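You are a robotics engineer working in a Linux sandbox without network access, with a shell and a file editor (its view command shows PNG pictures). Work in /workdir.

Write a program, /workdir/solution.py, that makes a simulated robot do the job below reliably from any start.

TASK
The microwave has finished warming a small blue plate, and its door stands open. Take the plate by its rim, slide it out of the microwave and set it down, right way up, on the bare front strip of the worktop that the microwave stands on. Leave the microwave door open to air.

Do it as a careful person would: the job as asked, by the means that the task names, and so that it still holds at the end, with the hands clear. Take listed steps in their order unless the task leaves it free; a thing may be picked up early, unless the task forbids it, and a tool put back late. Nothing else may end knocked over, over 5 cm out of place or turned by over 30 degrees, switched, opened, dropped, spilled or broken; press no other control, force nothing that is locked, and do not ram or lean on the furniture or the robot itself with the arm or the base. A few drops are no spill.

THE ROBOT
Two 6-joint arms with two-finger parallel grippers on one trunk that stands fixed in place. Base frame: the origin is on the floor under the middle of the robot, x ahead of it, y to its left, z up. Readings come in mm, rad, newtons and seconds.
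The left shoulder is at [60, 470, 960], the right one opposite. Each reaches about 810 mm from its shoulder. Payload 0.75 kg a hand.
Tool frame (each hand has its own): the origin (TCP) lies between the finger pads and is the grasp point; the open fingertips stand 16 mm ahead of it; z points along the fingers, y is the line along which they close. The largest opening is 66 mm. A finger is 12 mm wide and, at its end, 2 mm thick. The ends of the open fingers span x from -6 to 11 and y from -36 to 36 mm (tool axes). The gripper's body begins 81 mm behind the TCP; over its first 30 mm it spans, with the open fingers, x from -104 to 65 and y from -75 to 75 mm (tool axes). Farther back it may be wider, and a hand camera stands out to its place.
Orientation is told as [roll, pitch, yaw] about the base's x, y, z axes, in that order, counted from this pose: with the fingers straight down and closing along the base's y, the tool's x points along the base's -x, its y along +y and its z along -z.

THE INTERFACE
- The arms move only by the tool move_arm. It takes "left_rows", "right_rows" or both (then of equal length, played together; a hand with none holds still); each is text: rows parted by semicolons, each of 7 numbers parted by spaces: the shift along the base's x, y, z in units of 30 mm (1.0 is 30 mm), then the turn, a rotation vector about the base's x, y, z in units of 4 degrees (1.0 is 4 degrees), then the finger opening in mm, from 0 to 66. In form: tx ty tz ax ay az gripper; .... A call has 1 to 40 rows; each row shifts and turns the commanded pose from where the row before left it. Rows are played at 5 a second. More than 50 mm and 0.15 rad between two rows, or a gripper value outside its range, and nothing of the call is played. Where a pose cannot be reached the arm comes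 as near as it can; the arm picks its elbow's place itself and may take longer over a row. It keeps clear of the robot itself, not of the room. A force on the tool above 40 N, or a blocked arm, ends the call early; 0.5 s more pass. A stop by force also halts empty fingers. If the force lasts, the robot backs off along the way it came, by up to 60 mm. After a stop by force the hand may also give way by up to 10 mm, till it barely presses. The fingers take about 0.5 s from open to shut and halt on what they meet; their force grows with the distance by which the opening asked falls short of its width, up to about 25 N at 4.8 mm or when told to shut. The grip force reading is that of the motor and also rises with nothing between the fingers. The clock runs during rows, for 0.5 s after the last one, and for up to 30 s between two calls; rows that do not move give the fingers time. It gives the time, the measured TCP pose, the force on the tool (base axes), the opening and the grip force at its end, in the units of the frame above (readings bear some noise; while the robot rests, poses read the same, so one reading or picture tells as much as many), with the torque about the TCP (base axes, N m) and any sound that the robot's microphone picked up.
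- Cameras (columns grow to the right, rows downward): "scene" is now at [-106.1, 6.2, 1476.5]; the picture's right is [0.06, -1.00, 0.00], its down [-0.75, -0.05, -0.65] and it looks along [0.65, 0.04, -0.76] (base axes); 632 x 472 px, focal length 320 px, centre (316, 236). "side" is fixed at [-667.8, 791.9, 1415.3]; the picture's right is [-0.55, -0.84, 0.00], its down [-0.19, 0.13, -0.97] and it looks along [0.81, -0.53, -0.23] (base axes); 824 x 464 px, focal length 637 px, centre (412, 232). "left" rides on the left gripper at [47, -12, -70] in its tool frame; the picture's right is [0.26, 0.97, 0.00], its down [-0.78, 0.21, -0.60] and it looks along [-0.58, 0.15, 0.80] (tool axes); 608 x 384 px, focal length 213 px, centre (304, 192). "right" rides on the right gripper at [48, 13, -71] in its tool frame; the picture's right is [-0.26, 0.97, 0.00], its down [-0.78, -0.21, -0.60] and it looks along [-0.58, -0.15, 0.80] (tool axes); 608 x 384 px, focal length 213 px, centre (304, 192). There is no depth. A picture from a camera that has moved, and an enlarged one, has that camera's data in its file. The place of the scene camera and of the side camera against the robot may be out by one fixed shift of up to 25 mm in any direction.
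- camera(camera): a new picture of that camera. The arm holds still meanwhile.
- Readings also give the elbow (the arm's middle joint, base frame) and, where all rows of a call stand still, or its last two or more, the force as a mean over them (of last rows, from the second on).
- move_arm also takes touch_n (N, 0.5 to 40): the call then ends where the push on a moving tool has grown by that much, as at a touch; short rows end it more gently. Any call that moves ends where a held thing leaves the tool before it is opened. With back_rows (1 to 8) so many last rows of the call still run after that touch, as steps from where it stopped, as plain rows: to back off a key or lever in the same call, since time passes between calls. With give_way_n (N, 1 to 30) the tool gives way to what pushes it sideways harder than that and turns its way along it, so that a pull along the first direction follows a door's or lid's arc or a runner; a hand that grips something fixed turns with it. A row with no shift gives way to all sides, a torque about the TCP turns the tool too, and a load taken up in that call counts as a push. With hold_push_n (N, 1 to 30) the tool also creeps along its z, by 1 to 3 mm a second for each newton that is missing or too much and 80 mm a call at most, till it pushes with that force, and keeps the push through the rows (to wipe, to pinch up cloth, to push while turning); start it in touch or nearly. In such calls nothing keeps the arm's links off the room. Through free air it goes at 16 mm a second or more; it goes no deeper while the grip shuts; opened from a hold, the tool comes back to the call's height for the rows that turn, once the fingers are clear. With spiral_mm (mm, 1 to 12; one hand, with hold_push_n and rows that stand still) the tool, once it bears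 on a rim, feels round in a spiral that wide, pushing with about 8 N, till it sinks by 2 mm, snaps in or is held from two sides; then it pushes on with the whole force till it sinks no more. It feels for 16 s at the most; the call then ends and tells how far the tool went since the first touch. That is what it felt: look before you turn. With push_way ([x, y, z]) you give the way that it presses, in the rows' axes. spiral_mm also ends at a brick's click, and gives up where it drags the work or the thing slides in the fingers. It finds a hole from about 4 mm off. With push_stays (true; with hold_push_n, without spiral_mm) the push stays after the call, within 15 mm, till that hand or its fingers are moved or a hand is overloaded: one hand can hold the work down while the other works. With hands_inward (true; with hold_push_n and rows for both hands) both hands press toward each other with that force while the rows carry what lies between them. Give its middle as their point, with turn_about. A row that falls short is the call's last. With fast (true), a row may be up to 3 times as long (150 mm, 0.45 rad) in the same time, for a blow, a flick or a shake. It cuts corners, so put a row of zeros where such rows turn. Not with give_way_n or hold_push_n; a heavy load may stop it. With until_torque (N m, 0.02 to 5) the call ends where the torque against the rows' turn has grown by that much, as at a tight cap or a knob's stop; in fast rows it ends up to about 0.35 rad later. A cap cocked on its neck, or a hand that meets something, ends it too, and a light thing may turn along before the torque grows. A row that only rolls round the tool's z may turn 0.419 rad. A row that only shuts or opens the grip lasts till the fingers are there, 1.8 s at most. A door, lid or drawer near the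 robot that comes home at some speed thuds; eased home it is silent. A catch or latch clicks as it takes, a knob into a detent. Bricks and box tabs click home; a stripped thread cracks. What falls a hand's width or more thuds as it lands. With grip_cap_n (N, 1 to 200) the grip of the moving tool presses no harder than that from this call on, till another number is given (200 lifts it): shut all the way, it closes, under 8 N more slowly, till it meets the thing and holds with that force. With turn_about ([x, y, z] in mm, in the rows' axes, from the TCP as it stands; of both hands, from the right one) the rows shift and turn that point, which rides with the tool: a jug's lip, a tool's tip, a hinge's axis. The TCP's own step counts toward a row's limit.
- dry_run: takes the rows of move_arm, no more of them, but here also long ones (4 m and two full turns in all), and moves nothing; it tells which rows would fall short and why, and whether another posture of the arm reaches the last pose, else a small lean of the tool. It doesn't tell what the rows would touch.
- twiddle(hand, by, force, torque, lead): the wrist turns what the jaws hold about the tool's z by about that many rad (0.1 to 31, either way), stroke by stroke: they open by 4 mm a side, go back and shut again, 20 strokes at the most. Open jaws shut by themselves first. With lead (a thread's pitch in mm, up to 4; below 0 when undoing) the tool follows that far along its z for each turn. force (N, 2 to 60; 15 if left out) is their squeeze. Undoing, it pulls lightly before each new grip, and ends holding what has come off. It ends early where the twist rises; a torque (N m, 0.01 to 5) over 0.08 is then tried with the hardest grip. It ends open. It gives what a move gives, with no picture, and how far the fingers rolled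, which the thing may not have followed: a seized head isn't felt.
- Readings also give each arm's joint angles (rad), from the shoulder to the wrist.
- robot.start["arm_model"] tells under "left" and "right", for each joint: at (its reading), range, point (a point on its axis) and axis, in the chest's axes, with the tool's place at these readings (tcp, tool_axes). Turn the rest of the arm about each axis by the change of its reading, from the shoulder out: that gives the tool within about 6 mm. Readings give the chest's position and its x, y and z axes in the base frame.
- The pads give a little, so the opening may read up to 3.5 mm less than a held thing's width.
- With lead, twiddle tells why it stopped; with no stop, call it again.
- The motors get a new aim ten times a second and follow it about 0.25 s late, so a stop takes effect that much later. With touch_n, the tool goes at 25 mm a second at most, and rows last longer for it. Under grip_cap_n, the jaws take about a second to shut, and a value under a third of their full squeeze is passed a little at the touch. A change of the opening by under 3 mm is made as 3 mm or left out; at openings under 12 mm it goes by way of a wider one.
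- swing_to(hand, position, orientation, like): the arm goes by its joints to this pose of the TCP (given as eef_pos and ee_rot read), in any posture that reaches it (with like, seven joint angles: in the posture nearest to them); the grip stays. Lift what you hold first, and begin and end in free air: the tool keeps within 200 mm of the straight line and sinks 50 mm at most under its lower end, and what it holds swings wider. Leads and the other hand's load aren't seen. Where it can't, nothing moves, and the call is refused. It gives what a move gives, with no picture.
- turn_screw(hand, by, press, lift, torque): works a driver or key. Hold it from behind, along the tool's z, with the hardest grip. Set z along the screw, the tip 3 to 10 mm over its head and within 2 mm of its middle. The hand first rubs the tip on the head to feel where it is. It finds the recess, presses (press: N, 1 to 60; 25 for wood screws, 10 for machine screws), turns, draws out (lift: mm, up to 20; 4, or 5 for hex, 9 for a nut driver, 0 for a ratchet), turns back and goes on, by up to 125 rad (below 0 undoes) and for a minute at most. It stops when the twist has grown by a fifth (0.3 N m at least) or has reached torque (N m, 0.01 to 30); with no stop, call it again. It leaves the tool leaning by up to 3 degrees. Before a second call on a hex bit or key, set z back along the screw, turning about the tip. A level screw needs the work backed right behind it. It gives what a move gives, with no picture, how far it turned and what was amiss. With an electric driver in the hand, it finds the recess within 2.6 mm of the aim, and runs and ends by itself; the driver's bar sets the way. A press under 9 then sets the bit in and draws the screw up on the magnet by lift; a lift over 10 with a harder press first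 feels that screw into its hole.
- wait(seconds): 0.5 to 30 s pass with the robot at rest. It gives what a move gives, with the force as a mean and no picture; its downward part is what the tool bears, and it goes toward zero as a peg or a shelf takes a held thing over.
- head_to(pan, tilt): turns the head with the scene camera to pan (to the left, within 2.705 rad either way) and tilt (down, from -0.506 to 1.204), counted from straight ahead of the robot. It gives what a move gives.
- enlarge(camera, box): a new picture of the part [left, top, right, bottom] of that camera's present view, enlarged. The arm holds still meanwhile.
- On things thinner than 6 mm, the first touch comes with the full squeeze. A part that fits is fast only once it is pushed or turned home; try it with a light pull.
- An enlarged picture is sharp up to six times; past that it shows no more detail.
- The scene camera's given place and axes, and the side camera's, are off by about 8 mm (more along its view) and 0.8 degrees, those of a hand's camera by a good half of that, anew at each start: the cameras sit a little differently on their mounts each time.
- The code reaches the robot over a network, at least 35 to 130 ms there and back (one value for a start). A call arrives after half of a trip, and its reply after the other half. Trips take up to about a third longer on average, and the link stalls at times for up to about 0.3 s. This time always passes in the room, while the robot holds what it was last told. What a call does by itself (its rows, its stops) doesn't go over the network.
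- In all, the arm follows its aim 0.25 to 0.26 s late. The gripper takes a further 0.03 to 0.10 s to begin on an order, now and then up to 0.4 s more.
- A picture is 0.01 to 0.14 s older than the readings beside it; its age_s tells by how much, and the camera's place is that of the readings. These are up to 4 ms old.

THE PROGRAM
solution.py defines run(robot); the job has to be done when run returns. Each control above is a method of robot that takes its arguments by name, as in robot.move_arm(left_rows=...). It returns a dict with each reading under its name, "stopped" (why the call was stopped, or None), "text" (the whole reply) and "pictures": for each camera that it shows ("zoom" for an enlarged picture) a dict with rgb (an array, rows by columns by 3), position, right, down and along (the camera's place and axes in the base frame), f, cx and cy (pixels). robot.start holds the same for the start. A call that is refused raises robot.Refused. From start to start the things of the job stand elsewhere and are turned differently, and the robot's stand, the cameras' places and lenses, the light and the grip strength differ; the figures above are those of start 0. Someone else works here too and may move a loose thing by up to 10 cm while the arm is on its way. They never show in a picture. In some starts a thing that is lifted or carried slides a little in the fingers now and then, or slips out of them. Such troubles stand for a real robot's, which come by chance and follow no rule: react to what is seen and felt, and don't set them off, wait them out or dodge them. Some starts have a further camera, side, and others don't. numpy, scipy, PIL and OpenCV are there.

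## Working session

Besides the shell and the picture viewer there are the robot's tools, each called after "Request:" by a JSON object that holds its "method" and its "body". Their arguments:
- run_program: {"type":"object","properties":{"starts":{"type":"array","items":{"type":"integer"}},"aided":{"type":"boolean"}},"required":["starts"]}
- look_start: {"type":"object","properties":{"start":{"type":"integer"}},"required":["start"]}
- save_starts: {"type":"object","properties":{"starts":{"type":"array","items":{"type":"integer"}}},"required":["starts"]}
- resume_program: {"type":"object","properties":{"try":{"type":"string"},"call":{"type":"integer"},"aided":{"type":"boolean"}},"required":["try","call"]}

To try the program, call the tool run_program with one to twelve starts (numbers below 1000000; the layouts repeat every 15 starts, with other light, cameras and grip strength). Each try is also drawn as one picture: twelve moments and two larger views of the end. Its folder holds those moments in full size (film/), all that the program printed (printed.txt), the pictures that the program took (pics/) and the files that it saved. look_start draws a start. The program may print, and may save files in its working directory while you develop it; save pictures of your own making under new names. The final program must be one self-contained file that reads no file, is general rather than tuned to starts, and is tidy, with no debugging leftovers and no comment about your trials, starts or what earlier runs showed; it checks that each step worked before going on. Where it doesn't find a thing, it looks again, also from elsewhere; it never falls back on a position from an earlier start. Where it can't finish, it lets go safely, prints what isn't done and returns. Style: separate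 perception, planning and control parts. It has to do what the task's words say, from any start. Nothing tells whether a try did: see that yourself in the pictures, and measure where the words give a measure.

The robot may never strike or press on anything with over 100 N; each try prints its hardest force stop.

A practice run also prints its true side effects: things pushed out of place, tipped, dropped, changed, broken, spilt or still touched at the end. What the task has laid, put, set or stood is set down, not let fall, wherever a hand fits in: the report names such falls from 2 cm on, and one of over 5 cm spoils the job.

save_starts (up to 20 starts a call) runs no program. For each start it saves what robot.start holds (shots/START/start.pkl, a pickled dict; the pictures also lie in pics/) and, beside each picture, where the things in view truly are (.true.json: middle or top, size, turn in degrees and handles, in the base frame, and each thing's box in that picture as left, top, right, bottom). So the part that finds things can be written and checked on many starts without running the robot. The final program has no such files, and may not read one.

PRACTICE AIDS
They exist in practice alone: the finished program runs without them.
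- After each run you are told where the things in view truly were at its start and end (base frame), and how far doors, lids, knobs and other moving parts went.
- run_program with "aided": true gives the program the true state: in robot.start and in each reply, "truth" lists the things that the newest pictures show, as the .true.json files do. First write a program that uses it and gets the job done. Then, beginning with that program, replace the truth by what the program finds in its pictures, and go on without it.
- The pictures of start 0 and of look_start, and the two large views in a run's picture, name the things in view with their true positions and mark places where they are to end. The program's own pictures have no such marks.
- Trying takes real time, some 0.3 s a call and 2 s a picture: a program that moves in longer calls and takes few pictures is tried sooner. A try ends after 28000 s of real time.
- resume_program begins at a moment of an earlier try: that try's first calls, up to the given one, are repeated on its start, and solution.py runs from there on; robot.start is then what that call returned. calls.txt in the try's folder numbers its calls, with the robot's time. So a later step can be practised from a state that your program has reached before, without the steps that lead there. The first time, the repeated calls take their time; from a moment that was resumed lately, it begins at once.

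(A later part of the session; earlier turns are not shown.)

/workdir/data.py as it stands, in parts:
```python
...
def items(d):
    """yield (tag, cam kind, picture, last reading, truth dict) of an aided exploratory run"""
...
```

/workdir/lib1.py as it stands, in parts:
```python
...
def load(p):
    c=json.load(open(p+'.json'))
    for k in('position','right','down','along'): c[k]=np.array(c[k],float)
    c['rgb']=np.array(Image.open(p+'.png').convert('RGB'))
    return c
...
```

Request:
{"method": "run_program", "body": {"starts": [400,401,402,403,404,405,406,407,408,409,411,412]}}

```text
start 400: the simulator could not run this start; take another

start 401: the program ran to its end; ended at 55 s after 54 calls; force stops 0; side effects: none; picture: runs/043_start401/film.png
truly, at the start (base frame, mm): side plate middle [675.0, 394.0, 964.0], turned -27.0 degrees; left worktop top [430.0, -600.0, 900.0], turned -90.0 degrees; microwave door middle [298.0, 602.0, 1051.0], turned to 100.0 degrees (shut 0.0, open 100.0); soda maker head middle [400.0, -308.0, 1221.0], slid to 0.5 (shut 0.0, open 78.0); soda bottle middle [390.0, -310.0, 1010.0], turned -89.0 degrees; soda maker middle [441.0, -310.0, 1085.0], turned -92.0 degrees; slice of bread middle [409.0, -109.0, 921.0]; bread board middle [410.0, -109.0, 907.0], turned -90.0 degrees; soda maker gas button middle [503.0, -312.0, 1273.0], slid to -0.0 (shut 0.0, open 3.0); sponge middle [400.0, 700.0, 916.0]; toaster browning dial middle [571.0, -144.0, 938.0], turned to 100.0 degrees (shut 0.0, open 250.0); microwave time dial middle [473.0, 151.0, 1057.0], turned to 0.0 degrees (shut 0.0, open 330.0); microwave turntable middle [679.0, 387.0, 948.0], turned to -0.0 degrees (shut 0.0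, open 90.0); toaster cancel button middle [575.0, -84.0, 938.0], slid to -0.0 (shut 0.0, open 2.0); milk jug middle [420.0, -470.0, 950.0], turned -90.0 degrees; microwave stop button middle [482.0, 173.0, 949.0], slid to -0.0 (shut 0.0, open 2.0)
truly, at the end (base frame, mm): side plate middle [404.0, 393.0, 912.0], turned -13.0 degrees; left worktop top [430.0, -600.0, 900.0], turned -90.0 degrees; soda maker head middle [400.0, -308.0, 1221.0], slid to 0.5 (shut 0.0, open 78.0); soda bottle middle [390.0, -310.0, 1010.0], turned -89.0 degrees; soda maker middle [441.0, -310.0, 1085.0], turned -92.0 degrees; slice of bread middle [409.0, -109.0, 921.0]; bread board middle [410.0, -109.0, 907.0], turned -90.0 degrees; microwave door middle [298.0, 602.0, 1051.0], turned to 100.0 degrees (shut 0.0, open 100.0); soda maker gas button middle [503.0, -312.0, 1273.0], slid to -0.0 (shut 0.0, open 3.0); microwave time dial middle [473.0, 151.0, 1057.0], turned to 0.0 degrees (shut 0.0, open 330.0); microwave stop button middle [482.0, 173.0, 949.0], slid to -0.0 (shut 0.0, open 2.0); microwave start button middle [482.0, 129.0, 949.0], slid to -0.0 (shut 0.0, open 2.0); toaster browning dial middle [571.0, -144.0, 938.0], turned to 100.0 degrees (shut 0.0, open 250.0); toaster cancel button middle [575.0, -84.0, 938.0], slid to -0.0 (shut 0.0, open 2.0); milk jug middle [420.0, -470.0, 950.0], turned -90.0 degrees; china cupboard drawer middle [510.0, 267.0, 761.0], slid to 0.0 (shut 0.0, open 414.0)
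truly, parts that move: microwave door turns from 0 (shut) to 100 (open) degrees: 100 at the start, 100 to 100 on the way, 100 at the end; soda maker head slides from 0 (shut) to 78 (open) mm: 0.5 at the start, 0.5 to 0.5 on the way, 0.5 at the end; soda maker gas button slides from 0 (shut) to 3 (open) mm: -0 at the start, -0 to -0 on the way, -0 at the end; toaster browning dial turns from 0 (shut) to 250 (open) degrees: 100 at the start, 100 to 100 on the way, 100 at the end; microwave time dial turns from 0 (shut) to 330 (open) degrees: 0 at the start, 0 to 0 on the way, 0 at the end; microwave turntable turns from 0 (shut) to 90 (open) degrees: -0 at the start, -0 to -0 on the way, -0 at the end; toaster cancel button slides from 0 (shut) to 2 (open) mm: -0 at the start, -0 to -0 on the way, -0 at the end; microwave stop button slides from 0 (shut) to 2 (open) mm: -0 at the start, -0 to -0 on the way, -0 at the end
Done: setting the plate on the worktop.
Done: taking the hand clear.

start 402: the program ran to its end; ended at 54 s after 49 calls; force stops 0; side effects: none; picture: runs/043_start402/film.png
truly, at the start (base frame, mm): side plate middle [724.0, 331.0, 964.0], turned 109.0 degrees; left worktop top [480.0, -650.0, 900.0], turned -90.0 degrees; microwave door middle [348.0, 552.0, 1051.0], turned to 100.0 degrees (shut 0.0, open 100.0); soda maker head middle [449.0, -366.0, 1221.0], slid to 0.6 (shut 0.0, open 78.0); soda bottle middle [440.0, -366.0, 1010.0], turned -90.0 degrees; soda maker middle [490.0, -366.0, 1085.0], turned -90.0 degrees; slice of bread middle [459.0, -161.0, 921.0]; bread board middle [460.0, -161.0, 907.0], turned -90.0 degrees; soda maker gas button middle [552.0, -366.0, 1273.0], slid to -0.0 (shut 0.0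, open 3.0); milk jug middle [470.0, -520.0, 950.0], turned -90.0 degrees; sponge middle [450.0, 650.0, 916.0]; toaster browning dial middle [622.0, -196.0, 938.0], turned to 100.0 degrees (shut 0.0, open 250.0); toaster cancel button middle [625.0, -136.0, 938.0], slid to -0.0 (shut 0.0, open 2.0); microwave time dial middle [523.0, 101.0, 1057.0], turned to 0.0 degrees (shut 0.0, open 330.0); toaster lever middle [731.0, -166.0, 1026.0], slid to -0.0 (shut 0.0, open 76.0)
truly, at the end (base frame, mm): side plate middle [443.0, 330.0, 912.0], turned 107.0 degrees; left worktop top [480.0, -650.0, 900.0], turned -90.0 degrees; soda maker head middle [449.0, -366.0, 1221.0], slid to 0.6 (shut 0.0, open 78.0); soda bottle middle [440.0, -366.0, 1010.0], turned -90.0 degrees; microwave door middle [348.0, 552.0, 1051.0], turned to 100.0 degrees (shut 0.0, open 100.0); soda maker middle [490.0, -366.0, 1085.0], turned -90.0 degrees; slice of bread middle [459.0, -161.0, 921.0]; bread board middle [460.0, -161.0, 907.0], turned -90.0 degrees; soda maker gas button middle [552.0, -366.0, 1273.0], slid to -0.0 (shut 0.0, open 3.0); microwave time dial middle [523.0, 101.0, 1057.0], turned to 0.0 degrees (shut 0.0, open 330.0); microwave stop button middle [532.0, 124.0, 949.0], slid to -0.0 (shut 0.0, open 2.0); microwave start button middle [532.0, 79.0, 949.0], slid to -0.0 (shut 0.0, open 2.0); milk jug middle [470.0, -520.0, 950.0], turned -90.0 degrees; toaster browning dial middle [622.0, -196.0, 938.0], turned to 100.0 degrees (shut 0.0, open 250.0); sponge middle [450.0, 650.0, 916.0]; china cupboard drawer middle [560.0, 217.0, 761.0], slid to 0.0 (shut 0.0, open 414.0)
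truly, parts that move: microwave door turns from 0 (shut) to 100 (open) degrees: 100 at the start, 100 to 100 on the way, 100 at the end; soda maker head slides from 0 (shut) to 78 (open) mm: 0.6 at the start, 0.6 to 0.6 on the way, 0.6 at the end; soda maker gas button slides from 0 (shut) to 3 (open) mm: -0 at the start, -0 to -0 on the way, -0 at the end; toaster browning dial turns from 0 (shut) to 250 (open) degrees: 100 at the start, 100 to 100 on the way, 100 at the end; toaster cancel button slides from 0 (shut) to 2 (open) mm: -0 at the start, -0 to -0 on the way, -0 at the end; microwave time dial turns from 0 (shut) to 330 (open) degrees: 0 at the start, 0 to 0 on the way, 0 at the end; toaster lever slides from 0 (shut) to 76 (open) mm: -0 at the start, -0 to -0 on the way, -0 at the end; microwave stop button slides from 0 (shut) to 2 (open) mm: -0 at the start, -0 to -0 on the way, -0 at the end
Done: setting the plate on the worktop.
Done: taking the hand clear.

start 403: the program ran to its end; ended at 57 s after 50 calls; force stops 0; side effects: none; picture: runs/043_start403/film.png
truly, at the start (base frame, mm): side plate middle [729.0, 416.0, 964.0], turned -176.0 degrees; left worktop top [480.0, -600.0, 900.0], turned -90.0 degrees; soda maker head middle [445.0, -278.0, 1221.0], slid to 0.3 (shut 0.0, open 78.0); soda bottle middle [435.0, -278.0, 1010.0], turned -91.0 degrees; microwave time dial middle [523.0, 151.0, 1057.0], turned to 0.0 degrees (shut 0.0, open 330.0); soda maker middle [486.0, -279.0, 1085.0], turned -91.0 degrees; slice of bread middle [459.0, -75.0, 921.0]; bread board middle [460.0, -75.0, 907.0], turned -90.0 degrees; soda maker gas button middle [548.0, -279.0, 1273.0], slid to -0.0 (shut 0.0, open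 3.0); microwave start button middle [532.0, 129.0, 949.0], slid to -0.0 (shut 0.0, open 2.0); microwave stop button middle [532.0, 173.0, 949.0], slid to -0.0 (shut 0.0, open 2.0); milk jug middle [470.0, -470.0, 950.0], turned -90.0 degrees; toaster browning dial middle [621.0, -110.0, 938.0], turned to 100.0 degrees (shut 0.0, open 250.0); toaster cancel button middle [625.0, -50.0, 938.0], slid to -0.0 (shut 0.0, open 2.0)
truly, at the end (base frame, mm): side plate middle [440.0, 405.0, 912.0], turned -179.0 degrees; soda maker head middle [445.0, -278.0, 1221.0], slid to 0.3 (shut 0.0, open 78.0); soda bottle middle [435.0, -278.0, 1010.0], turned -91.0 degrees; microwave door middle [348.0, 601.0, 1051.0], turned to 100.0 degrees (shut 0.0, open 100.0); soda maker middle [486.0, -279.0, 1085.0], turned -91.0 degrees; slice of bread middle [459.0, -75.0, 921.0]; soda maker gas button middle [548.0, -279.0, 1273.0], slid to -0.0 (shut 0.0, open 3.0); bread board middle [460.0, -75.0, 907.0], turned -90.0 degrees; microwave time dial middle [523.0, 151.0, 1057.0], turned to 0.0 degrees (shut 0.0, open 330.0); microwave stop button middle [532.0, 173.0, 949.0], slid to -0.0 (shut 0.0, open 2.0); microwave start button middle [532.0, 129.0, 949.0], slid to -0.0 (shut 0.0, open 2.0); milk jug middle [470.0, -470.0, 950.0], turned -90.0 degrees; sponge middle [450.0, 700.0, 916.0]; toaster browning dial middle [621.0, -110.0, 938.0], turned to 100.0 degrees (shut 0.0, open 250.0); china cupboard drawer middle [560.0, 267.0, 761.0], slid to 0.0 (shut 0.0, open 414.0)
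truly, parts that move: soda maker head slides from 0 (shut) to 78 (open) mm: 0.3 at the start, 0.3 to 0.3 on the way, 0.3 at the end; microwave time dial turns from 0 (shut) to 330 (open) degrees: 0 at the start, 0 to 0 on the way, 0 at the end; soda maker gas button slides from 0 (shut) to 3 (open) mm: -0 at the start, -0 to -0 on the way, -0 at the end; microwave start button slides from 0 (shut) to 2 (open) mm: -0 at the start, -0 to -0 on the way, -0 at the end; microwave stop button slides from 0 (shut) to 2 (open) mm: -0 at the start, -0 to -0 on the way, -0 at the end; toaster browning dial turns from 0 (shut) to 250 (open) degrees: 100 at the start, 100 to 100 on the way, 100 at the end; toaster cancel button slides from 0 (shut) to 2 (open) mm: -0 at the start, -0 to -0 on the way, -0 at the end; microwave door turns from 0 (shut) to 100 (open) degrees: 100 at the start, 100 to 100 on the way, 100 at the end
Done: setting the plate on the worktop.
Done: taking the hand clear.

start 404: the program ran to its end; ended at 55 s after 50 calls; force stops 0; side effects: none; picture: runs/043_start404/film.png
truly, at the start (base frame, mm): side plate middle [711.0, 472.0, 964.0], turned 174.0 degrees; left worktop top [480.0, -550.0, 900.0], turned -90.0 degrees; soda maker head middle [480.0, -190.0, 1221.0], slid to 0.5 (shut 0.0, open 78.0); soda bottle middle [471.0, -190.0, 1010.0], turned -90.0 degrees; soda maker middle [521.0, -190.0, 1085.0], turned -90.0 degrees; microwave time dial middle [523.0, 201.0, 1057.0], turned to 0.0 degrees (shut 0.0, open 330.0); slice of bread middle [490.0, 15.0, 921.0]; soda maker gas button middle [583.0, -190.0, 1273.0], slid to -0.0 (shut 0.0, open 3.0); bread board middle [491.0, 15.0, 907.0], turned -90.0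 degrees; microwave start button middle [532.0, 179.0, 949.0], slid to -0.0 (shut 0.0, open 2.0); milk jug middle [470.0, -420.0, 950.0], turned -90.0 degrees; microwave stop button middle [532.0, 223.0, 949.0], slid to -0.0 (shut 0.0, open 2.0); toaster browning dial middle [653.0, -20.0, 938.0], turned to 100.0 degrees (shut 0.0, open 250.0); toaster cancel button middle [656.0, 40.0, 938.0], slid to -0.0 (shut 0.0, open 2.0)
truly, at the end (base frame, mm): side plate middle [441.0, 428.0, 912.0], turned 178.0 degrees; left worktop top [480.0, -550.0, 900.0], turned -90.0 degrees; soda maker head middle [480.0, -190.0, 1221.0], slid to 0.5 (shut 0.0, open 78.0); soda bottle middle [471.0, -190.0, 1010.0], turned -90.0 degrees; microwave door middle [348.0, 651.0, 1051.0], turned to 100.0 degrees (shut 0.0, open 100.0); soda maker middle [521.0, -190.0, 1085.0], turned -90.0 degrees; microwave time dial middle [523.0, 201.0, 1057.0], turned to 0.0 degrees (shut 0.0, open 330.0); microwave stop button middle [532.0, 223.0, 949.0], slid to -0.0 (shut 0.0, open 2.0); soda maker gas button middle [583.0, -190.0, 1273.0], slid to -0.0 (shut 0.0, open 3.0); microwave start button middle [532.0, 179.0, 949.0], slid to -0.0 (shut 0.0, open 2.0); slice of bread middle [490.0, 15.0, 921.0]; milk jug middle [470.0, -420.0, 950.0], turned -90.0 degrees; bread board middle [491.0, 15.0, 907.0], turned -90.0 degrees; china cupboard drawer middle [560.0, 317.0, 761.0], slid to 0.0 (shut 0.0, open 414.0); sponge middle [450.0, 750.0, 916.0]; microwave turntable middle [729.0, 437.0, 948.0], turned to 0.0 degrees (shut 0.0, open 90.0)
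truly, parts that move: soda maker head slides from 0 (shut) to 78 (open) mm: 0.5 at the start, 0.5 to 0.5 on the way, 0.5 at the end; microwave time dial turns from 0 (shut) to 330 (open) degrees: 0 at the start, 0 to 0 on the way, 0 at the end; soda maker gas button slides from 0 (shut) to 3 (open) mm: -0 at the start, -0 to -0 on the way, -0 at the end; microwave start button slides from 0 (shut) to 2 (open) mm: -0 at the start, -0 to -0 on the way, -0 at the end; microwave stop button slides from 0 (shut) to 2 (open) mm: -0 at the start, -0 to -0 on the way, -0 at the end; toaster browning dial turns from 0 (shut) to 250 (open) degrees: 100 at the start, 100 to 100 on the way, 100 at the end; toaster cancel button slides from 0 (shut) to 2 (open) mm: -0 at the start, -0 to -0 on the way, -0 at the end; microwave door turns from 0 (shut) to 100 (open) degrees: 100 at the start, 100 to 100 on the way, 100 at the end
Done: setting the plate on the worktop.
Done: taking the hand clear.

start 405: the program ran to its end; ended at 59 s after 51 calls; force stops 0; side effects: none; picture: runs/043_start405/film.png
truly, at the start (base frame, mm): side plate middle [718.0, 475.0, 964.0], turned 171.0 degrees; left worktop top [480.0, -550.0, 900.0], turned -90.0 degrees; soda maker head middle [449.0, -290.0, 1221.0], slid to 0.5 (shut 0.0, open 78.0); microwave time dial middle [523.0, 202.0, 1057.0], turned to 0.0 degrees (shut 0.0, open 330.0); soda bottle middle [440.0, -290.0, 1010.0], turned -90.0 degrees; slice of bread middle [459.0, -85.0, 921.0]; bread board middle [460.0, -85.0, 907.0], turned -90.0 degrees; microwave start button middle [532.0, 180.0, 949.0], slid to -0.0 (shut 0.0, open 2.0); microwave stop button middle [532.0, 224.0, 949.0],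 slid to -0.0 (shut 0.0, open 2.0); soda maker middle [490.0, -290.0, 1085.0], turned -90.0 degrees; soda maker gas button middle [552.0, -290.0, 1273.0], slid to -0.0 (shut 0.0, open 3.0); toaster browning dial middle [622.0, -120.0, 938.0], turned to 100.0 degrees (shut 0.0, open 250.0); toaster cancel button middle [625.0, -60.0, 938.0], slid to -0.0 (shut 0.0, open 2.0); milk jug middle [470.0, -420.0, 950.0], turned -90.0 degrees
truly, at the end (base frame, mm): side plate middle [439.0, 459.0, 912.0], turned 173.0 degrees; microwave door middle [348.0, 652.0, 1051.0], turned to 100.0 degrees (shut 0.0, open 100.0); soda bottle middle [440.0, -290.0, 1010.0], turned -90.0 degrees; slice of bread middle [459.0, -85.0, 921.0]; microwave time dial middle [523.0, 202.0, 1057.0], turned to 0.0 degrees (shut 0.0, open 330.0); microwave stop button middle [532.0, 224.0, 949.0], slid to -0.0 (shut 0.0, open 2.0); bread board middle [460.0, -85.0, 907.0], turned -90.0 degrees; microwave start button middle [532.0, 180.0, 949.0], slid to -0.0 (shut 0.0, open 2.0); soda maker middle [490.0, -290.0, 1085.0], turned -90.0 degrees; china cupboard drawer middle [560.0, 317.0, 761.0], slid to 0.0 (shut 0.0, open 414.0); sponge middle [450.0, 750.0, 916.0]; toaster browning dial middle [622.0, -120.0, 938.0], turned to 100.0 degrees (shut 0.0, open 250.0); toaster cancel button middle [625.0, -60.0, 938.0], slid to -0.0 (shut 0.0, open 2.0); milk jug middle [470.0, -420.0, 950.0], turned -90.0 degrees; microwave turntable middle [728.0, 438.0, 948.0], turned to -0.2 degrees (shut 0.0, open 90.0)
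truly, parts that move: soda maker head slides from 0 (shut) to 78 (open) mm: 0.5 at the start, 0.5 to 0.5 on the way, 0.5 at the end; microwave time dial turns from 0 (shut) to 330 (open) degrees: 0 at the start, 0 to 0 on the way, 0 at the end; microwave start button slides from 0 (shut) to 2 (open) mm: -0 at the start, -0 to -0 on the way, -0 at the end; microwave stop button slides from 0 (shut) to 2 (open) mm: -0 at the start, -0 to -0 on the way, -0 at the end; soda maker gas button slides from 0 (shut) to 3 (open) mm: -0 at the start, -0 to -0 on the way, -0 at the end; toaster browning dial turns from 0 (shut) to 250 (open) degrees: 100 at the start, 100 to 100 on the way, 100 at the end; toaster cancel button slides from 0 (shut) to 2 (open) mm: -0 at the start, -0 to -0 on the way, -0 at the end; microwave door turns from 0 (shut) to 100 (open) degrees: 100 at the start, 100 to 100 on the way, 100 at the end
Done: setting the plate on the worktop.
Done: taking the hand clear.

start 406: the program ran to its end; ended at 57 s after 50 calls; force stops 0; side effects: none; picture: runs/043_start406/film.png
truly, at the start (base frame, mm): side plate middle [727.0, 441.0, 964.0], turned 138.0 degrees; left worktop top [480.0, -550.0, 900.0], turned -90.0 degrees; soda maker head middle [449.0, -236.0, 1221.0], slid to 0.5 (shut 0.0, open 78.0); soda bottle middle [440.0, -236.0, 1010.0], turned -90.0 degrees; microwave time dial middle [523.0, 202.0, 1057.0], turned to 0.0 degrees (shut 0.0, open 330.0); slice of bread middle [459.0, -31.0, 921.0]; bread board middle [460.0, -31.0, 907.0], turned -90.0 degrees; soda maker middle [490.0, -236.0, 1085.0], turned -90.0 degrees; microwave start button middle [532.0, 180.0, 949.0], slid to -0.0 (shut 0.0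, open 2.0); microwave stop button middle [532.0, 224.0, 949.0], slid to -0.0 (shut 0.0, open 2.0); soda maker gas button middle [552.0, -236.0, 1273.0], slid to -0.0 (shut 0.0, open 3.0); toaster cancel button middle [625.0, -6.0, 938.0], slid to -0.0 (shut 0.0, open 2.0); milk jug middle [470.0, -420.0, 950.0], turned -90.0 degrees; toaster browning dial middle [622.0, -66.0, 938.0], turned to 100.0 degrees (shut 0.0, open 250.0)
truly, at the end (base frame, mm): side plate middle [443.0, 441.0, 912.0], turned 142.0 degrees; left worktop top [480.0, -550.0, 900.0], turned -90.0 degrees; microwave door middle [348.0, 652.0, 1051.0], turned to 100.0 degrees (shut 0.0, open 100.0); soda maker head middle [449.0, -236.0, 1221.0], slid to 0.5 (shut 0.0, open 78.0); soda bottle middle [440.0, -236.0, 1010.0], turned -90.0 degrees; microwave time dial middle [523.0, 202.0, 1057.0], turned to 0.0 degrees (shut 0.0, open 330.0); microwave stop button middle [532.0, 224.0, 949.0], slid to -0.0 (shut 0.0, open 2.0); slice of bread middle [459.0, -31.0, 921.0]; bread board middle [460.0, -31.0, 907.0], turned -90.0 degrees; soda maker middle [490.0, -236.0, 1085.0], turned -90.0 degrees; microwave start button middle [532.0, 180.0, 949.0], slid to -0.0 (shut 0.0, open 2.0); soda maker gas button middle [552.0, -236.0, 1273.0], slid to -0.0 (shut 0.0, open 3.0); china cupboard drawer middle [560.0, 317.0, 761.0], slid to 0.0 (shut 0.0, open 414.0); sponge middle [450.0, 750.0, 916.0]; milk jug middle [470.0, -420.0, 950.0], turned -90.0 degrees; microwave turntable middle [728.0, 438.0, 948.0], turned to -0.0 degrees (shut 0.0, open 90.0)
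truly, parts that move: soda maker head slides from 0 (shut) to 78 (open) mm: 0.5 at the start, 0.5 to 0.5 on the way, 0.5 at the end; microwave time dial turns from 0 (shut) to 330 (open) degrees: 0 at the start, 0 to 0 on the way, 0 at the end; microwave start button slides from 0 (shut) to 2 (open) mm: -0 at the start, -0 to -0 on the way, -0 at the end; microwave stop button slides from 0 (shut) to 2 (open) mm: -0 at the start, -0 to -0 on the way, -0 at the end; soda maker gas button slides from 0 (shut) to 3 (open) mm: -0 at the start, -0 to -0 on the way, -0 at the end; toaster cancel button slides from 0 (shut) to 2 (open) mm: -0 at the start, -0 to -0 on the way, -0 at the end; toaster browning dial turns from 0 (shut) to 250 (open) degrees: 100 at the start, 100 to 100 on the way, 100 at the end; microwave door turns from 0 (shut) to 100 (open) degrees: 100 at the start, 100 to 100 on the way, 100 at the end
Done: setting the plate on the worktop.
Done: taking the hand clear.

start 407: the program ran to its end; ended at 76 s after 72 calls; force stops 0; side effects: none; picture: runs/043_start407/film.png
truly, at the start (base frame, mm): side plate middle [719.0, 424.0, 964.0], turned 76.0 degrees; left worktop top [480.0, -550.0, 900.0], turned -90.0 degrees; microwave door middle [348.0, 651.0, 1051.0], turned to 100.0 degrees (shut 0.0, open 100.0); soda maker head middle [449.0, -257.0, 1217.0], slid to 4.6 (shut 0.0, open 78.0); soda bottle middle [440.0, -257.0, 1010.0], turned -90.0 degrees; soda maker middle [490.0, -257.0, 1085.0], turned -90.0 degrees; slice of bread middle [459.0, -52.0, 921.0]; bread board middle [460.0, -52.0, 907.0], turned -90.0 degrees; soda maker gas button middle [552.0, -257.0, 1273.0], slid to -0.0 (shut 0.0, open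 3.0); milk jug middle [470.0, -420.0, 950.0], turned -90.0 degrees; sponge middle [450.0, 750.0, 916.0]; toaster browning dial middle [622.0, -87.0, 938.0], turned to 100.0 degrees (shut 0.0, open 250.0); toaster cancel button middle [625.0, -27.0, 938.0], slid to -0.0 (shut 0.0, open 2.0); microwave time dial middle [523.0, 201.0, 1057.0], turned to 0.0 degrees (shut 0.0, open 330.0)
truly, at the end (base frame, mm): side plate middle [443.0, 427.0, 912.0], turned 94.0 degrees; left worktop top [480.0, -550.0, 900.0], turned -90.0 degrees; soda maker head middle [449.0, -257.0, 1217.0], slid to 4.6 (shut 0.0, open 78.0); soda bottle middle [440.0, -257.0, 1010.0], turned -90.0 degrees; microwave door middle [348.0, 651.0, 1051.0], turned to 100.0 degrees (shut 0.0, open 100.0); soda maker middle [490.0, -257.0, 1085.0], turned -90.0 degrees; microwave time dial middle [523.0, 201.0, 1057.0], turned to 0.0 degrees (shut 0.0, open 330.0); microwave stop button middle [532.0, 223.0, 949.0], slid to -0.0 (shut 0.0, open 2.0); slice of bread middle [459.0, -52.0, 921.0]; bread board middle [460.0, -52.0, 907.0], turned -90.0 degrees; soda maker gas button middle [552.0, -257.0, 1273.0], slid to -0.0 (shut 0.0, open 3.0); microwave start button middle [532.0, 179.0, 949.0], slid to -0.0 (shut 0.0, open 2.0); milk jug middle [470.0, -420.0, 950.0], turned -90.0 degrees; china cupboard drawer middle [560.0, 317.0, 761.0], slid to 0.0 (shut 0.0, open 414.0); toaster browning dial middle [622.0, -87.0, 938.0], turned to 100.0 degrees (shut 0.0, open 250.0); sponge middle [450.0, 750.0, 916.0]
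truly, parts that move: microwave door turns from 0 (shut) to 100 (open) degrees: 100 at the start, 100 to 100 on the way, 100 at the end; soda maker head slides from 0 (shut) to 78 (open) mm: 4.6 at the start, 4.6 to 4.6 on the way, 4.6 at the end; soda maker gas button slides from 0 (shut) to 3 (open) mm: -0 at the start, -0 to -0 on the way, -0 at the end; toaster browning dial turns from 0 (shut) to 250 (open) degrees: 100 at the start, 100 to 100 on the way, 100 at the end; toaster cancel button slides from 0 (shut) to 2 (open) mm: -0 at the start, -0 to -0 on the way, -0 at the end; microwave time dial turns from 0 (shut) to 330 (open) degrees: 0 at the start, 0 to 0 on the way, 0 at the end; microwave stop button slides from 0 (shut) to 2 (open) mm: -0 at the start, -0 to -0 on the way, -0 at the end; microwave start button slides from 0 (shut) to 2 (open) mm: -0 at the start, -0 to -0 on the way, -0 at the end
Setback: the plate slid in the fingers
Done: setting the plate on the worktop.
Done: taking the hand clear.

start 408: the program ran to its end; ended at 56 s after 48 calls; force stops 0; side effects: none; picture: runs/043_start408/film.png
truly, at the start (base frame, mm): side plate middle [716.0, 470.0, 964.0], turned 9.0 degrees; left worktop top [480.0, -550.0, 900.0], turned -90.0 degrees; microwave door middle [348.0, 652.0, 1051.0], turned to 100.0 degrees (shut 0.0, open 100.0); soda maker head middle [479.0, -190.0, 1221.0], slid to 0.5 (shut 0.0, open 78.0); soda bottle middle [470.0, -190.0, 1010.0], turned -90.0 degrees; slice of bread middle [489.0, 15.0, 921.0]; soda maker middle [520.0, -190.0, 1085.0], turned -90.0 degrees; bread board middle [490.0, 15.0, 907.0], turned -90.0 degrees; soda maker gas button middle [582.0, -190.0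, 1273.0], slid to -0.0 (shut 0.0, open 3.0); sponge middle [450.0, 750.0, 916.0]; microwave time dial middle [523.0, 202.0, 1057.0], turned to 0.0 degrees (shut 0.0, open 330.0); milk jug middle [470.0, -420.0, 950.0], turned -90.0 degrees; microwave start button middle [532.0, 180.0, 949.0], slid to -0.0 (shut 0.0, open 2.0); toaster browning dial middle [652.0, -20.0, 938.0], turned to 100.0 degrees (shut 0.0, open 250.0)
truly, at the end (base frame, mm): side plate middle [446.0, 429.0, 912.0], turned 6.0 degrees; microwave door middle [348.0, 652.0, 1051.0], turned to 100.0 degrees (shut 0.0, open 100.0); soda maker head middle [479.0, -190.0, 1221.0], slid to 0.5 (shut 0.0, open 78.0); soda bottle middle [470.0, -190.0, 1010.0], turned -90.0 degrees; microwave time dial middle [523.0, 202.0, 1057.0], turned to 0.0 degrees (shut 0.0, open 330.0); microwave stop button middle [532.0, 224.0, 949.0], slid to -0.0 (shut 0.0, open 2.0); microwave start button middle [532.0, 180.0, 949.0], slid to -0.0 (shut 0.0, open 2.0); slice of bread middle [489.0, 15.0, 921.0]; soda maker middle [520.0, -190.0, 1085.0], turned -90.0 degrees; bread board middle [490.0, 15.0, 907.0], turned -90.0 degrees; soda maker gas button middle [582.0, -190.0, 1273.0], slid to -0.0 (shut 0.0, open 3.0); china cupboard drawer middle [560.0, 317.0, 761.0], slid to 0.0 (shut 0.0, open 414.0); sponge middle [450.0, 750.0, 916.0]; microwave turntable middle [728.0, 438.0, 948.0], turned to 0.0 degrees (shut 0.0, open 90.0); milk jug middle [470.0, -420.0, 950.0], turned -90.0 degrees; toaster browning dial middle [652.0, -20.0, 938.0], turned to 100.0 degrees (shut 0.0, open 250.0)
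truly, parts that move: microwave door turns from 0 (shut) to 100 (open) degrees: 100 at the start, 100 to 100 on the way, 100 at the end; soda maker head slides from 0 (shut) to 78 (open) mm: 0.5 at the start, 0.5 to 0.5 on the way, 0.5 at the end; soda maker gas button slides from 0 (shut) to 3 (open) mm: -0 at the start, -0 to -0 on the way, -0 at the end; microwave time dial turns from 0 (shut) to 330 (open) degrees: 0 at the start, 0 to 0 on the way, 0 at the end; microwave start button slides from 0 (shut) to 2 (open) mm: -0 at the start, -0 to -0 on the way, -0 at the end; toaster browning dial turns from 0 (shut) to 250 (open) degrees: 100 at the start, 100 to 100 on the way, 100 at the end; microwave stop button slides from 0 (shut) to 2 (open) mm: -0 at the start, -0 to -0 on the way, -0 at the end; microwave turntable turns from 0 (shut) to 90 (open) degrees: -0 at the start, -0 to -0 on the way, 0 at the end
Done: setting the plate on the worktop.
Done: taking the hand clear.

start 409: the program ran to its end; ended at 58 s after 55 calls; force stops 0; side effects: none; picture: runs/043_start409/film.png
truly, at the start (base frame, mm): side plate middle [683.0, 474.0, 964.0], turned -75.0 degrees; left worktop top [430.0, -550.0, 900.0], turned -90.0 degrees; microwave door middle [298.0, 652.0, 1051.0], turned to 100.0 degrees (shut 0.0, open 100.0); milk jug middle [420.0, -420.0, 950.0], turned -90.0 degrees; soda maker head middle [344.0, -190.0, 1221.0], slid to 0.5 (shut 0.0, open 78.0); hand coffee mill crank middle [500.0, -702.0, 1077.0], turned to -0.0 degrees (shut 0.0, open 360.0); soda maker middle [385.0, -190.0, 1085.0], turned -90.0 degrees; soda bottle middle [335.0, -190.0, 1010.0], turned -90.0 degrees; soda maker gas button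 middle [447.0, -190.0, 1273.0], slid to -0.0 (shut 0.0, open 3.0); hand coffee mill middle [500.0, -650.0, 977.0], turned -90.0 degrees; coffee mill drawer middle [490.0, -650.0, 931.0], slid to -0.0 (shut 0.0, open 75.0); sponge middle [400.0, 750.0, 916.0]; milk frother start button middle [622.0, -410.0, 927.0], slid to -0.0 (shut 0.0, open 3.0); frother jug middle [700.0, -431.0, 987.0], turned -90.0 degrees
truly, at the end (base frame, mm): side plate middle [393.0, 442.0, 912.0], turned -70.0 degrees; left worktop top [430.0, -550.0, 900.0], turned -90.0 degrees; milk jug middle [420.0, -420.0, 950.0], turned -90.0 degrees; microwave door middle [298.0, 652.0, 1051.0], turned to 100.0 degrees (shut 0.0, open 100.0); microwave time dial middle [473.0, 202.0, 1057.0], turned to 0.0 degrees (shut 0.0, open 330.0); soda maker head middle [344.0, -190.0, 1221.0], slid to 0.5 (shut 0.0, open 78.0); microwave stop button middle [482.0, 224.0, 949.0], slid to -0.0 (shut 0.0, open 2.0); microwave start button middle [482.0, 180.0, 949.0], slid to -0.0 (shut 0.0, open 2.0); hand coffee mill crank middle [500.0, -702.0, 1077.0], turned to -0.0 degrees (shut 0.0, open 360.0); soda maker middle [385.0, -190.0, 1085.0], turned -90.0 degrees; soda bottle middle [335.0, -190.0, 1010.0], turned -90.0 degrees; soda maker gas button middle [447.0, -190.0, 1273.0], slid to -0.0 (shut 0.0, open 3.0); hand coffee mill middle [500.0, -650.0, 977.0], turned -90.0 degrees; coffee mill drawer middle [490.0, -650.0, 931.0], slid to -0.0 (shut 0.0, open 75.0); china cupboard drawer middle [510.0, 317.0, 761.0], slid to 0.0 (shut 0.0, open 414.0); slice of bread middle [354.0, 15.0, 921.0]
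truly, parts that move: microwave door turns from 0 (shut) to 100 (open) degrees: 100 at the start, 100 to 100 on the way, 100 at the end; soda maker head slides from 0 (shut) to 78 (open) mm: 0.5 at the start, 0.5 to 0.5 on the way, 0.5 at the end; hand coffee mill crank turns from 0 (shut) to 360 (open) degrees: -0 at the start, -0 to -0 on the way, -0 at the end; soda maker gas button slides from 0 (shut) to 3 (open) mm: -0 at the start, -0 to -0 on the way, -0 at the end; coffee mill drawer slides from 0 (shut) to 75 (open) mm: -0 at the start, -0 to -0 on the way, -0 at the end; milk frother start button slides from 0 (shut) to 3 (open) mm: -0 at the start, -0 to -0 on the way, -0 at the end; microwave time dial turns from 0 (shut) to 330 (open) degrees: 0 at the start, 0 to 0 on the way, 0 at the end; microwave stop button slides from 0 (shut) to 2 (open) mm: -0 at the start, -0 to -0 on the way, -0 at the end
Done: setting the plate on the worktop.
Done: taking the hand clear.

start 411: the program ran to its end; ended at 59 s after 54 calls; force stops 0; side effects: none; picture: runs/043_start411/film.png
truly, at the start (base frame, mm): side plate middle [768.0, 373.0, 964.0], turned -61.0 degrees; left worktop top [530.0, -600.0, 900.0], turned -90.0 degrees; microwave door middle [398.0, 601.0, 1051.0], turned to 100.0 degrees (shut 0.0, open 100.0); soda maker head middle [499.0, -204.0, 1221.0], slid to 0.6 (shut 0.0, open 78.0); soda bottle middle [490.0, -204.0, 1010.0], turned -90.0 degrees; soda maker middle [540.0, -204.0, 1085.0], turned -90.0 degrees; sponge middle [500.0, 700.0, 916.0]; soda maker gas button middle [602.0, -204.0, 1273.0], slid to -0.0 (shut 0.0, open 3.0); slice of bread middle [509.0, 1.0, 921.0]; bread board middle [510.0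, 1.0, 907.0], turned -90.0 degrees; microwave time dial middle [573.0, 151.0, 1057.0], turned to 0.0 degrees (shut 0.0, open 330.0); microwave stop button middle [582.0, 173.0, 949.0], slid to -0.0 (shut 0.0, open 2.0); milk jug middle [520.0, -470.0, 950.0], turned -90.0 degrees; microwave start button middle [582.0, 129.0, 949.0], slid to -0.0 (shut 0.0, open 2.0); microwave turntable middle [779.0, 387.0, 948.0], turned to 0.0 degrees (shut 0.0, open 90.0); toaster browning dial middle [672.0, -34.0, 938.0], turned to 100.0 degrees (shut 0.0, open 250.0)
truly, at the end (base frame, mm): side plate middle [492.0, 375.0, 912.0], turned -59.0 degrees; left worktop top [530.0, -600.0, 900.0], turned -90.0 degrees; soda maker head middle [499.0, -204.0, 1221.0], slid to 0.6 (shut 0.0, open 78.0); soda bottle middle [490.0, -204.0, 1010.0], turned -90.0 degrees; microwave door middle [398.0, 601.0, 1051.0], turned to 100.0 degrees (shut 0.0, open 100.0); microwave time dial middle [573.0, 151.0, 1057.0], turned to 0.0 degrees (shut 0.0, open 330.0); microwave stop button middle [582.0, 173.0, 949.0], slid to -0.0 (shut 0.0, open 2.0); soda maker middle [540.0, -204.0, 1085.0], turned -90.0 degrees; microwave start button middle [582.0, 129.0, 949.0], slid to -0.0 (shut 0.0, open 2.0); soda maker gas button middle [602.0, -204.0, 1273.0], slid to -0.0 (shut 0.0, open 3.0); slice of bread middle [509.0, 1.0, 921.0]; bread board middle [510.0, 1.0, 907.0], turned -90.0 degrees; china cupboard drawer middle [610.0, 267.0, 761.0], slid to 0.0 (shut 0.0, open 414.0); sponge middle [500.0, 700.0, 916.0]; milk jug middle [520.0, -470.0, 950.0], turned -90.0 degrees; microwave turntable middle [779.0, 387.0, 948.0], turned to 0.0 degrees (shut 0.0, open 90.0)
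truly, parts that move: microwave door turns from 0 (shut) to 100 (open) degrees: 100 at the start, 100 to 100 on the way, 100 at the end; soda maker head slides from 0 (shut) to 78 (open) mm: 0.6 at the start, 0.6 to 0.6 on the way, 0.6 at the end; soda maker gas button slides from 0 (shut) to 3 (open) mm: -0 at the start, -0 to -0 on the way, -0 at the end; microwave time dial turns from 0 (shut) to 330 (open) degrees: 0 at the start, 0 to 0 on the way, 0 at the end; microwave stop button slides from 0 (shut) to 2 (open) mm: -0 at the start, -0 to -0 on the way, -0 at the end; microwave start button slides from 0 (shut) to 2 (open) mm: -0 at the start, -0 to -0 on the way, -0 at the end; microwave turntable turns from 0 (shut) to 90 (open) degrees: 0 at the start, 0 to 0 on the way, 0 at the end; toaster browning dial turns from 0 (shut) to 250 (open) degrees: 100 at the start, 100 to 100 on the way, 100 at the end
Done: setting the plate on the worktop.
Done: taking the hand clear.

start 412: the program ran to its end; ended at 61 s after 61 calls; force stops 0; side effects: none; picture: runs/043_start412/film.png
truly, at the start (base frame, mm): side plate middle [668.0, 499.0, 964.0], turned -90.0 degrees; left worktop top [430.0, -500.0, 900.0], turned -90.0 degrees; microwave door middle [298.0, 702.0, 1051.0], turned to 100.0 degrees (shut 0.0, open 100.0); soda maker head middle [399.0, -228.0, 1221.0], slid to 0.5 (shut 0.0, open 78.0); soda bottle middle [390.0, -228.0, 1010.0], turned -90.0 degrees; soda maker middle [440.0, -228.0, 1085.0], turned -90.0 degrees; slice of bread middle [409.0, -23.0, 921.0]; bread board middle [410.0, -23.0, 907.0], turned -90.0 degrees; soda maker gas button middle [502.0, -228.0, 1273.0], slid to -0.0 (shut 0.0, open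 3.0); milk jug middle [420.0, -370.0, 950.0], turned -90.0 degrees; sponge middle [400.0, 800.0, 916.0]; toaster browning dial middle [572.0, -58.0, 938.0], turned to 100.0 degrees (shut 0.0, open 250.0); toaster cancel button middle [575.0, 2.0, 938.0], slid to -0.0 (shut 0.0, open 2.0); microwave time dial middle [473.0, 252.0, 1057.0], turned to 0.0 degrees (shut 0.0, open 330.0); toaster lever middle [681.0, -28.0, 1026.0], slid to -0.0 (shut 0.0, open 76.0)
truly, at the end (base frame, mm): side plate middle [396.0, 419.0, 912.0], turned -77.0 degrees; left worktop top [430.0, -500.0, 900.0], turned -90.0 degrees; soda maker head middle [399.0, -228.0, 1221.0], slid to 0.5 (shut 0.0, open 78.0); soda bottle middle [390.0, -228.0, 1010.0], turned -90.0 degrees; microwave time dial middle [473.0, 252.0, 1057.0], turned to 0.0 degrees (shut 0.0, open 330.0); microwave stop button middle [482.0, 274.0, 949.0], slid to -0.0 (shut 0.0, open 2.0); microwave start button middle [482.0, 230.0, 949.0], slid to -0.0 (shut 0.0, open 2.0); soda maker middle [440.0, -228.0, 1085.0], turned -90.0 degrees; slice of bread middle [409.0, -23.0, 921.0]; bread board middle [410.0, -23.0, 907.0], turned -90.0 degrees; soda maker gas button middle [502.0, -228.0, 1273.0], slid to -0.0 (shut 0.0, open 3.0); microwave door middle [298.0, 702.0, 1051.0], turned to 100.0 degrees (shut 0.0, open 100.0); milk jug middle [420.0, -370.0, 950.0], turned -90.0 degrees; china cupboard drawer middle [510.0, 367.0, 761.0], slid to 0.0 (shut 0.0, open 414.0); toaster browning dial middle [572.0, -58.0, 938.0], turned to 100.0 degrees (shut 0.0, open 250.0); toaster cancel button middle [575.0, 2.0, 938.0], slid to -0.0 (shut 0.0, open 2.0)
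truly, parts that move: microwave door turns from 0 (shut) to 100 (open) degrees: 100 at the start, 100 to 100 on the way, 100 at the end; soda maker head slides from 0 (shut) to 78 (open) mm: 0.5 at the start, 0.5 to 0.5 on the way, 0.5 at the end; soda maker gas button slides from 0 (shut) to 3 (open) mm: -0 at the start, -0 to -0 on the way, -0 at the end; toaster browning dial turns from 0 (shut) to 250 (open) degrees: 100 at the start, 100 to 100 on the way, 100 at the end; toaster cancel button slides from 0 (shut) to 2 (open) mm: -0 at the start, -0 to -0 on the way, -0 at the end; microwave time dial turns from 0 (shut) to 330 (open) degrees: 0 at the start, 0 to 0 on the way, 0 at the end; toaster lever slides from 0 (shut) to 76 (open) mm: -0 at the start, -0 to -0 on the way, -0 at the end; microwave stop button slides from 0 (shut) to 2 (open) mm: -0 at the start, -0 to -0 on the way, -0 at the end
Done: setting the plate on the worktop.
Done: taking the hand clear.
```

```bash
cd /workdir && cp solution.py final_candidate.py && md5sum solution.py final_candidate.py
```

```text
eb33a13aaa104feef52ed5c8dad73a6a  solution.py
eb33a13aaa104feef52ed5c8dad73a6a  final_candidate.py
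```

View /workdir/runs/043_start407/film.png

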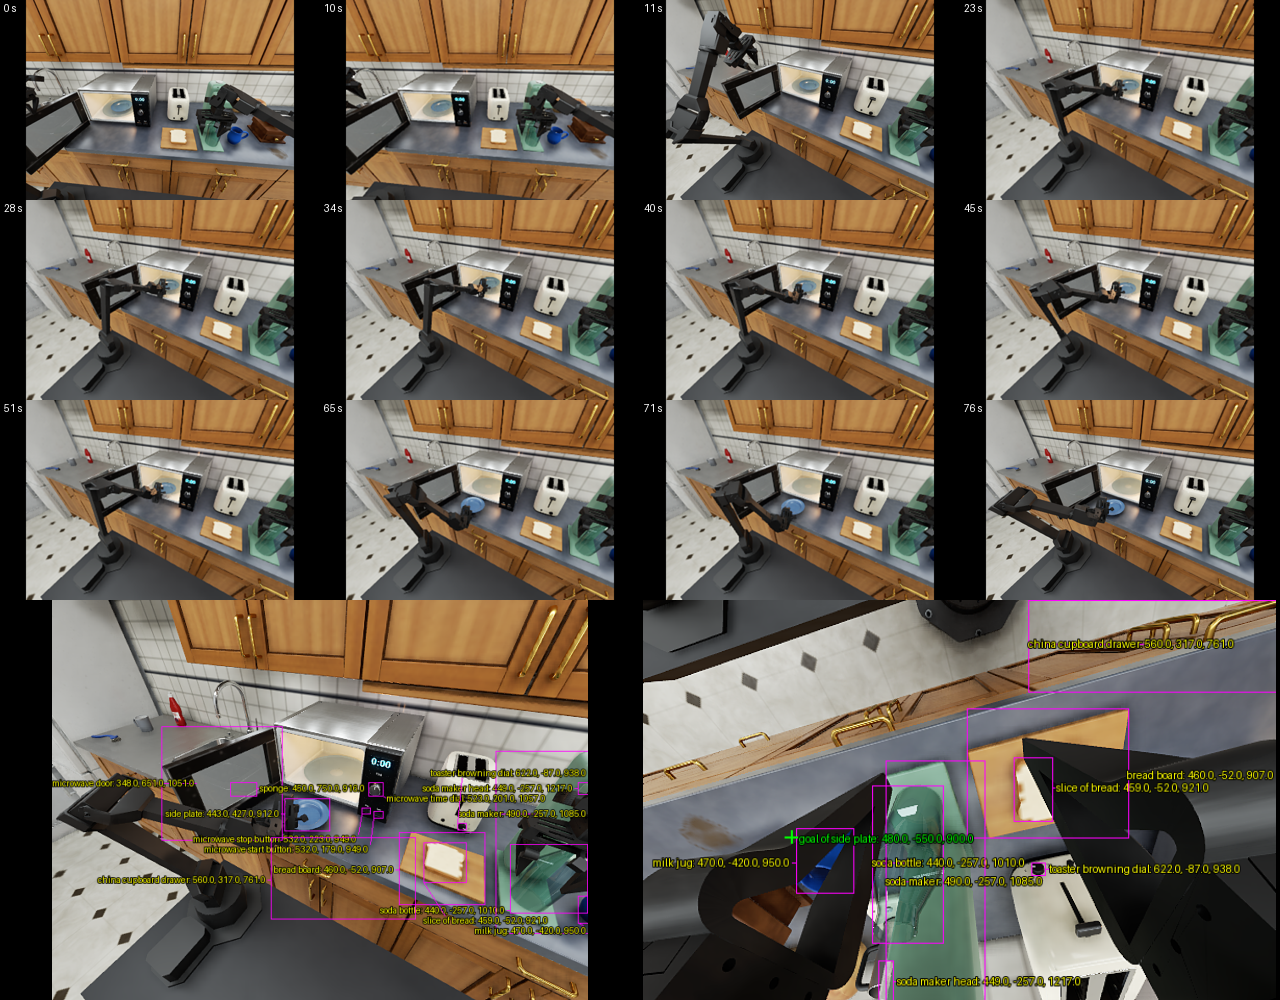

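View /workdir/runs/043_start412/film.png

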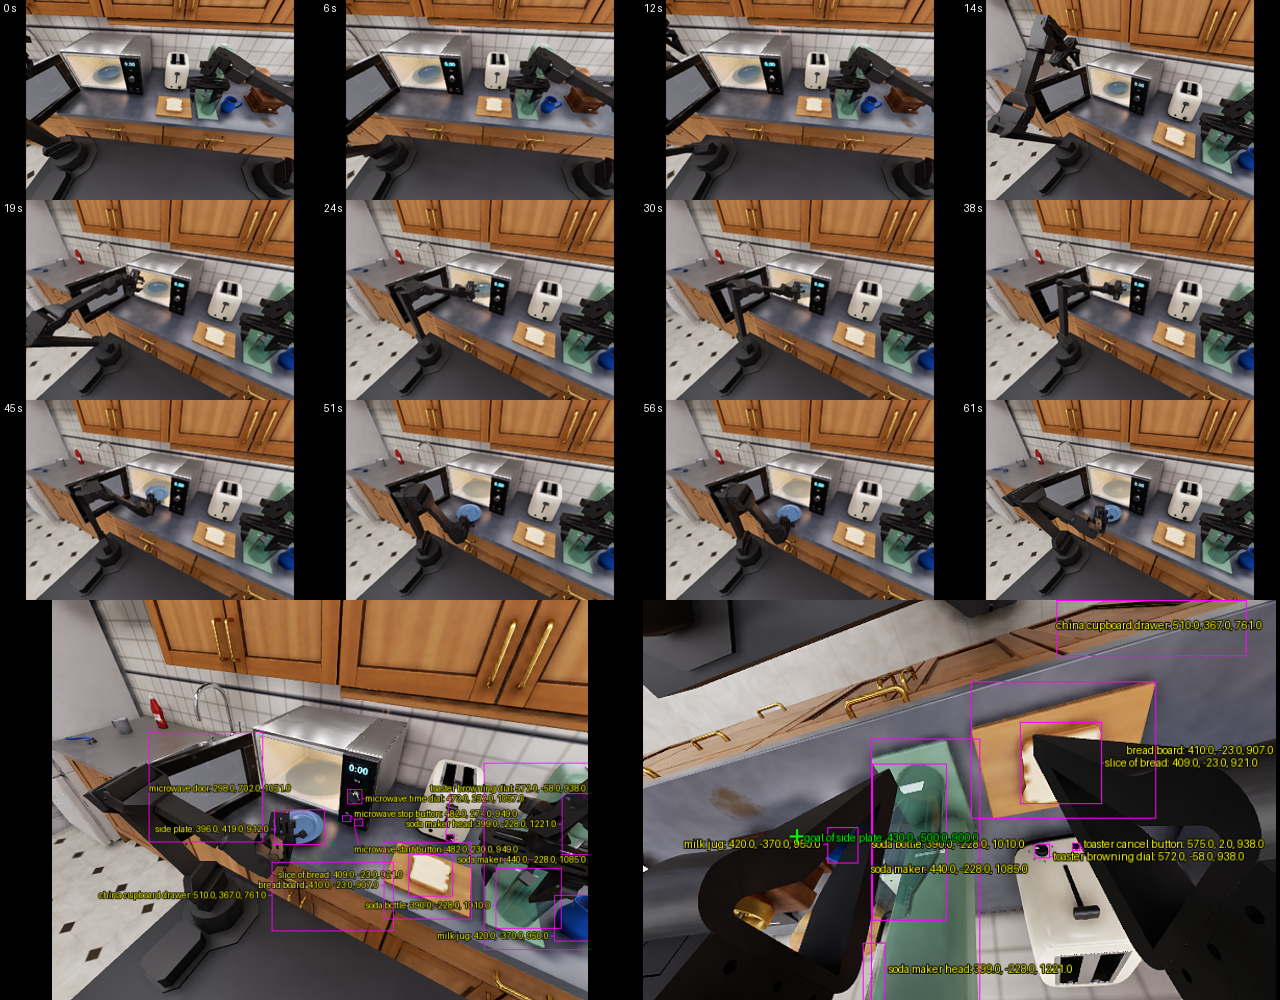

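```bash
cd /workdir && python3 - <<'E'
import json,glob
seen=set()
for f in sorted(glob.glob('shots/*/pics/*.true.json')+glob.glob('shots/*/*.true.json')):
    d=json.load(open(f))
    L=d if isinstance(d,list) else d.get('things',d.get('truth',[]))
    for t in L:
        if 'worktop' in t['name']:
            k=json.dumps({a:b for a,b in t.items() if a not in('box','top')})
            if k not in seen: seen.add(k);print(f,t)
E
```

```text
shots/0/pics/000_left.true.json {'name': 'left worktop', 'top': [480.0, -550.0, 900.0], 'size': [2300.0, 260.0], 'yaw': -90.0}
```

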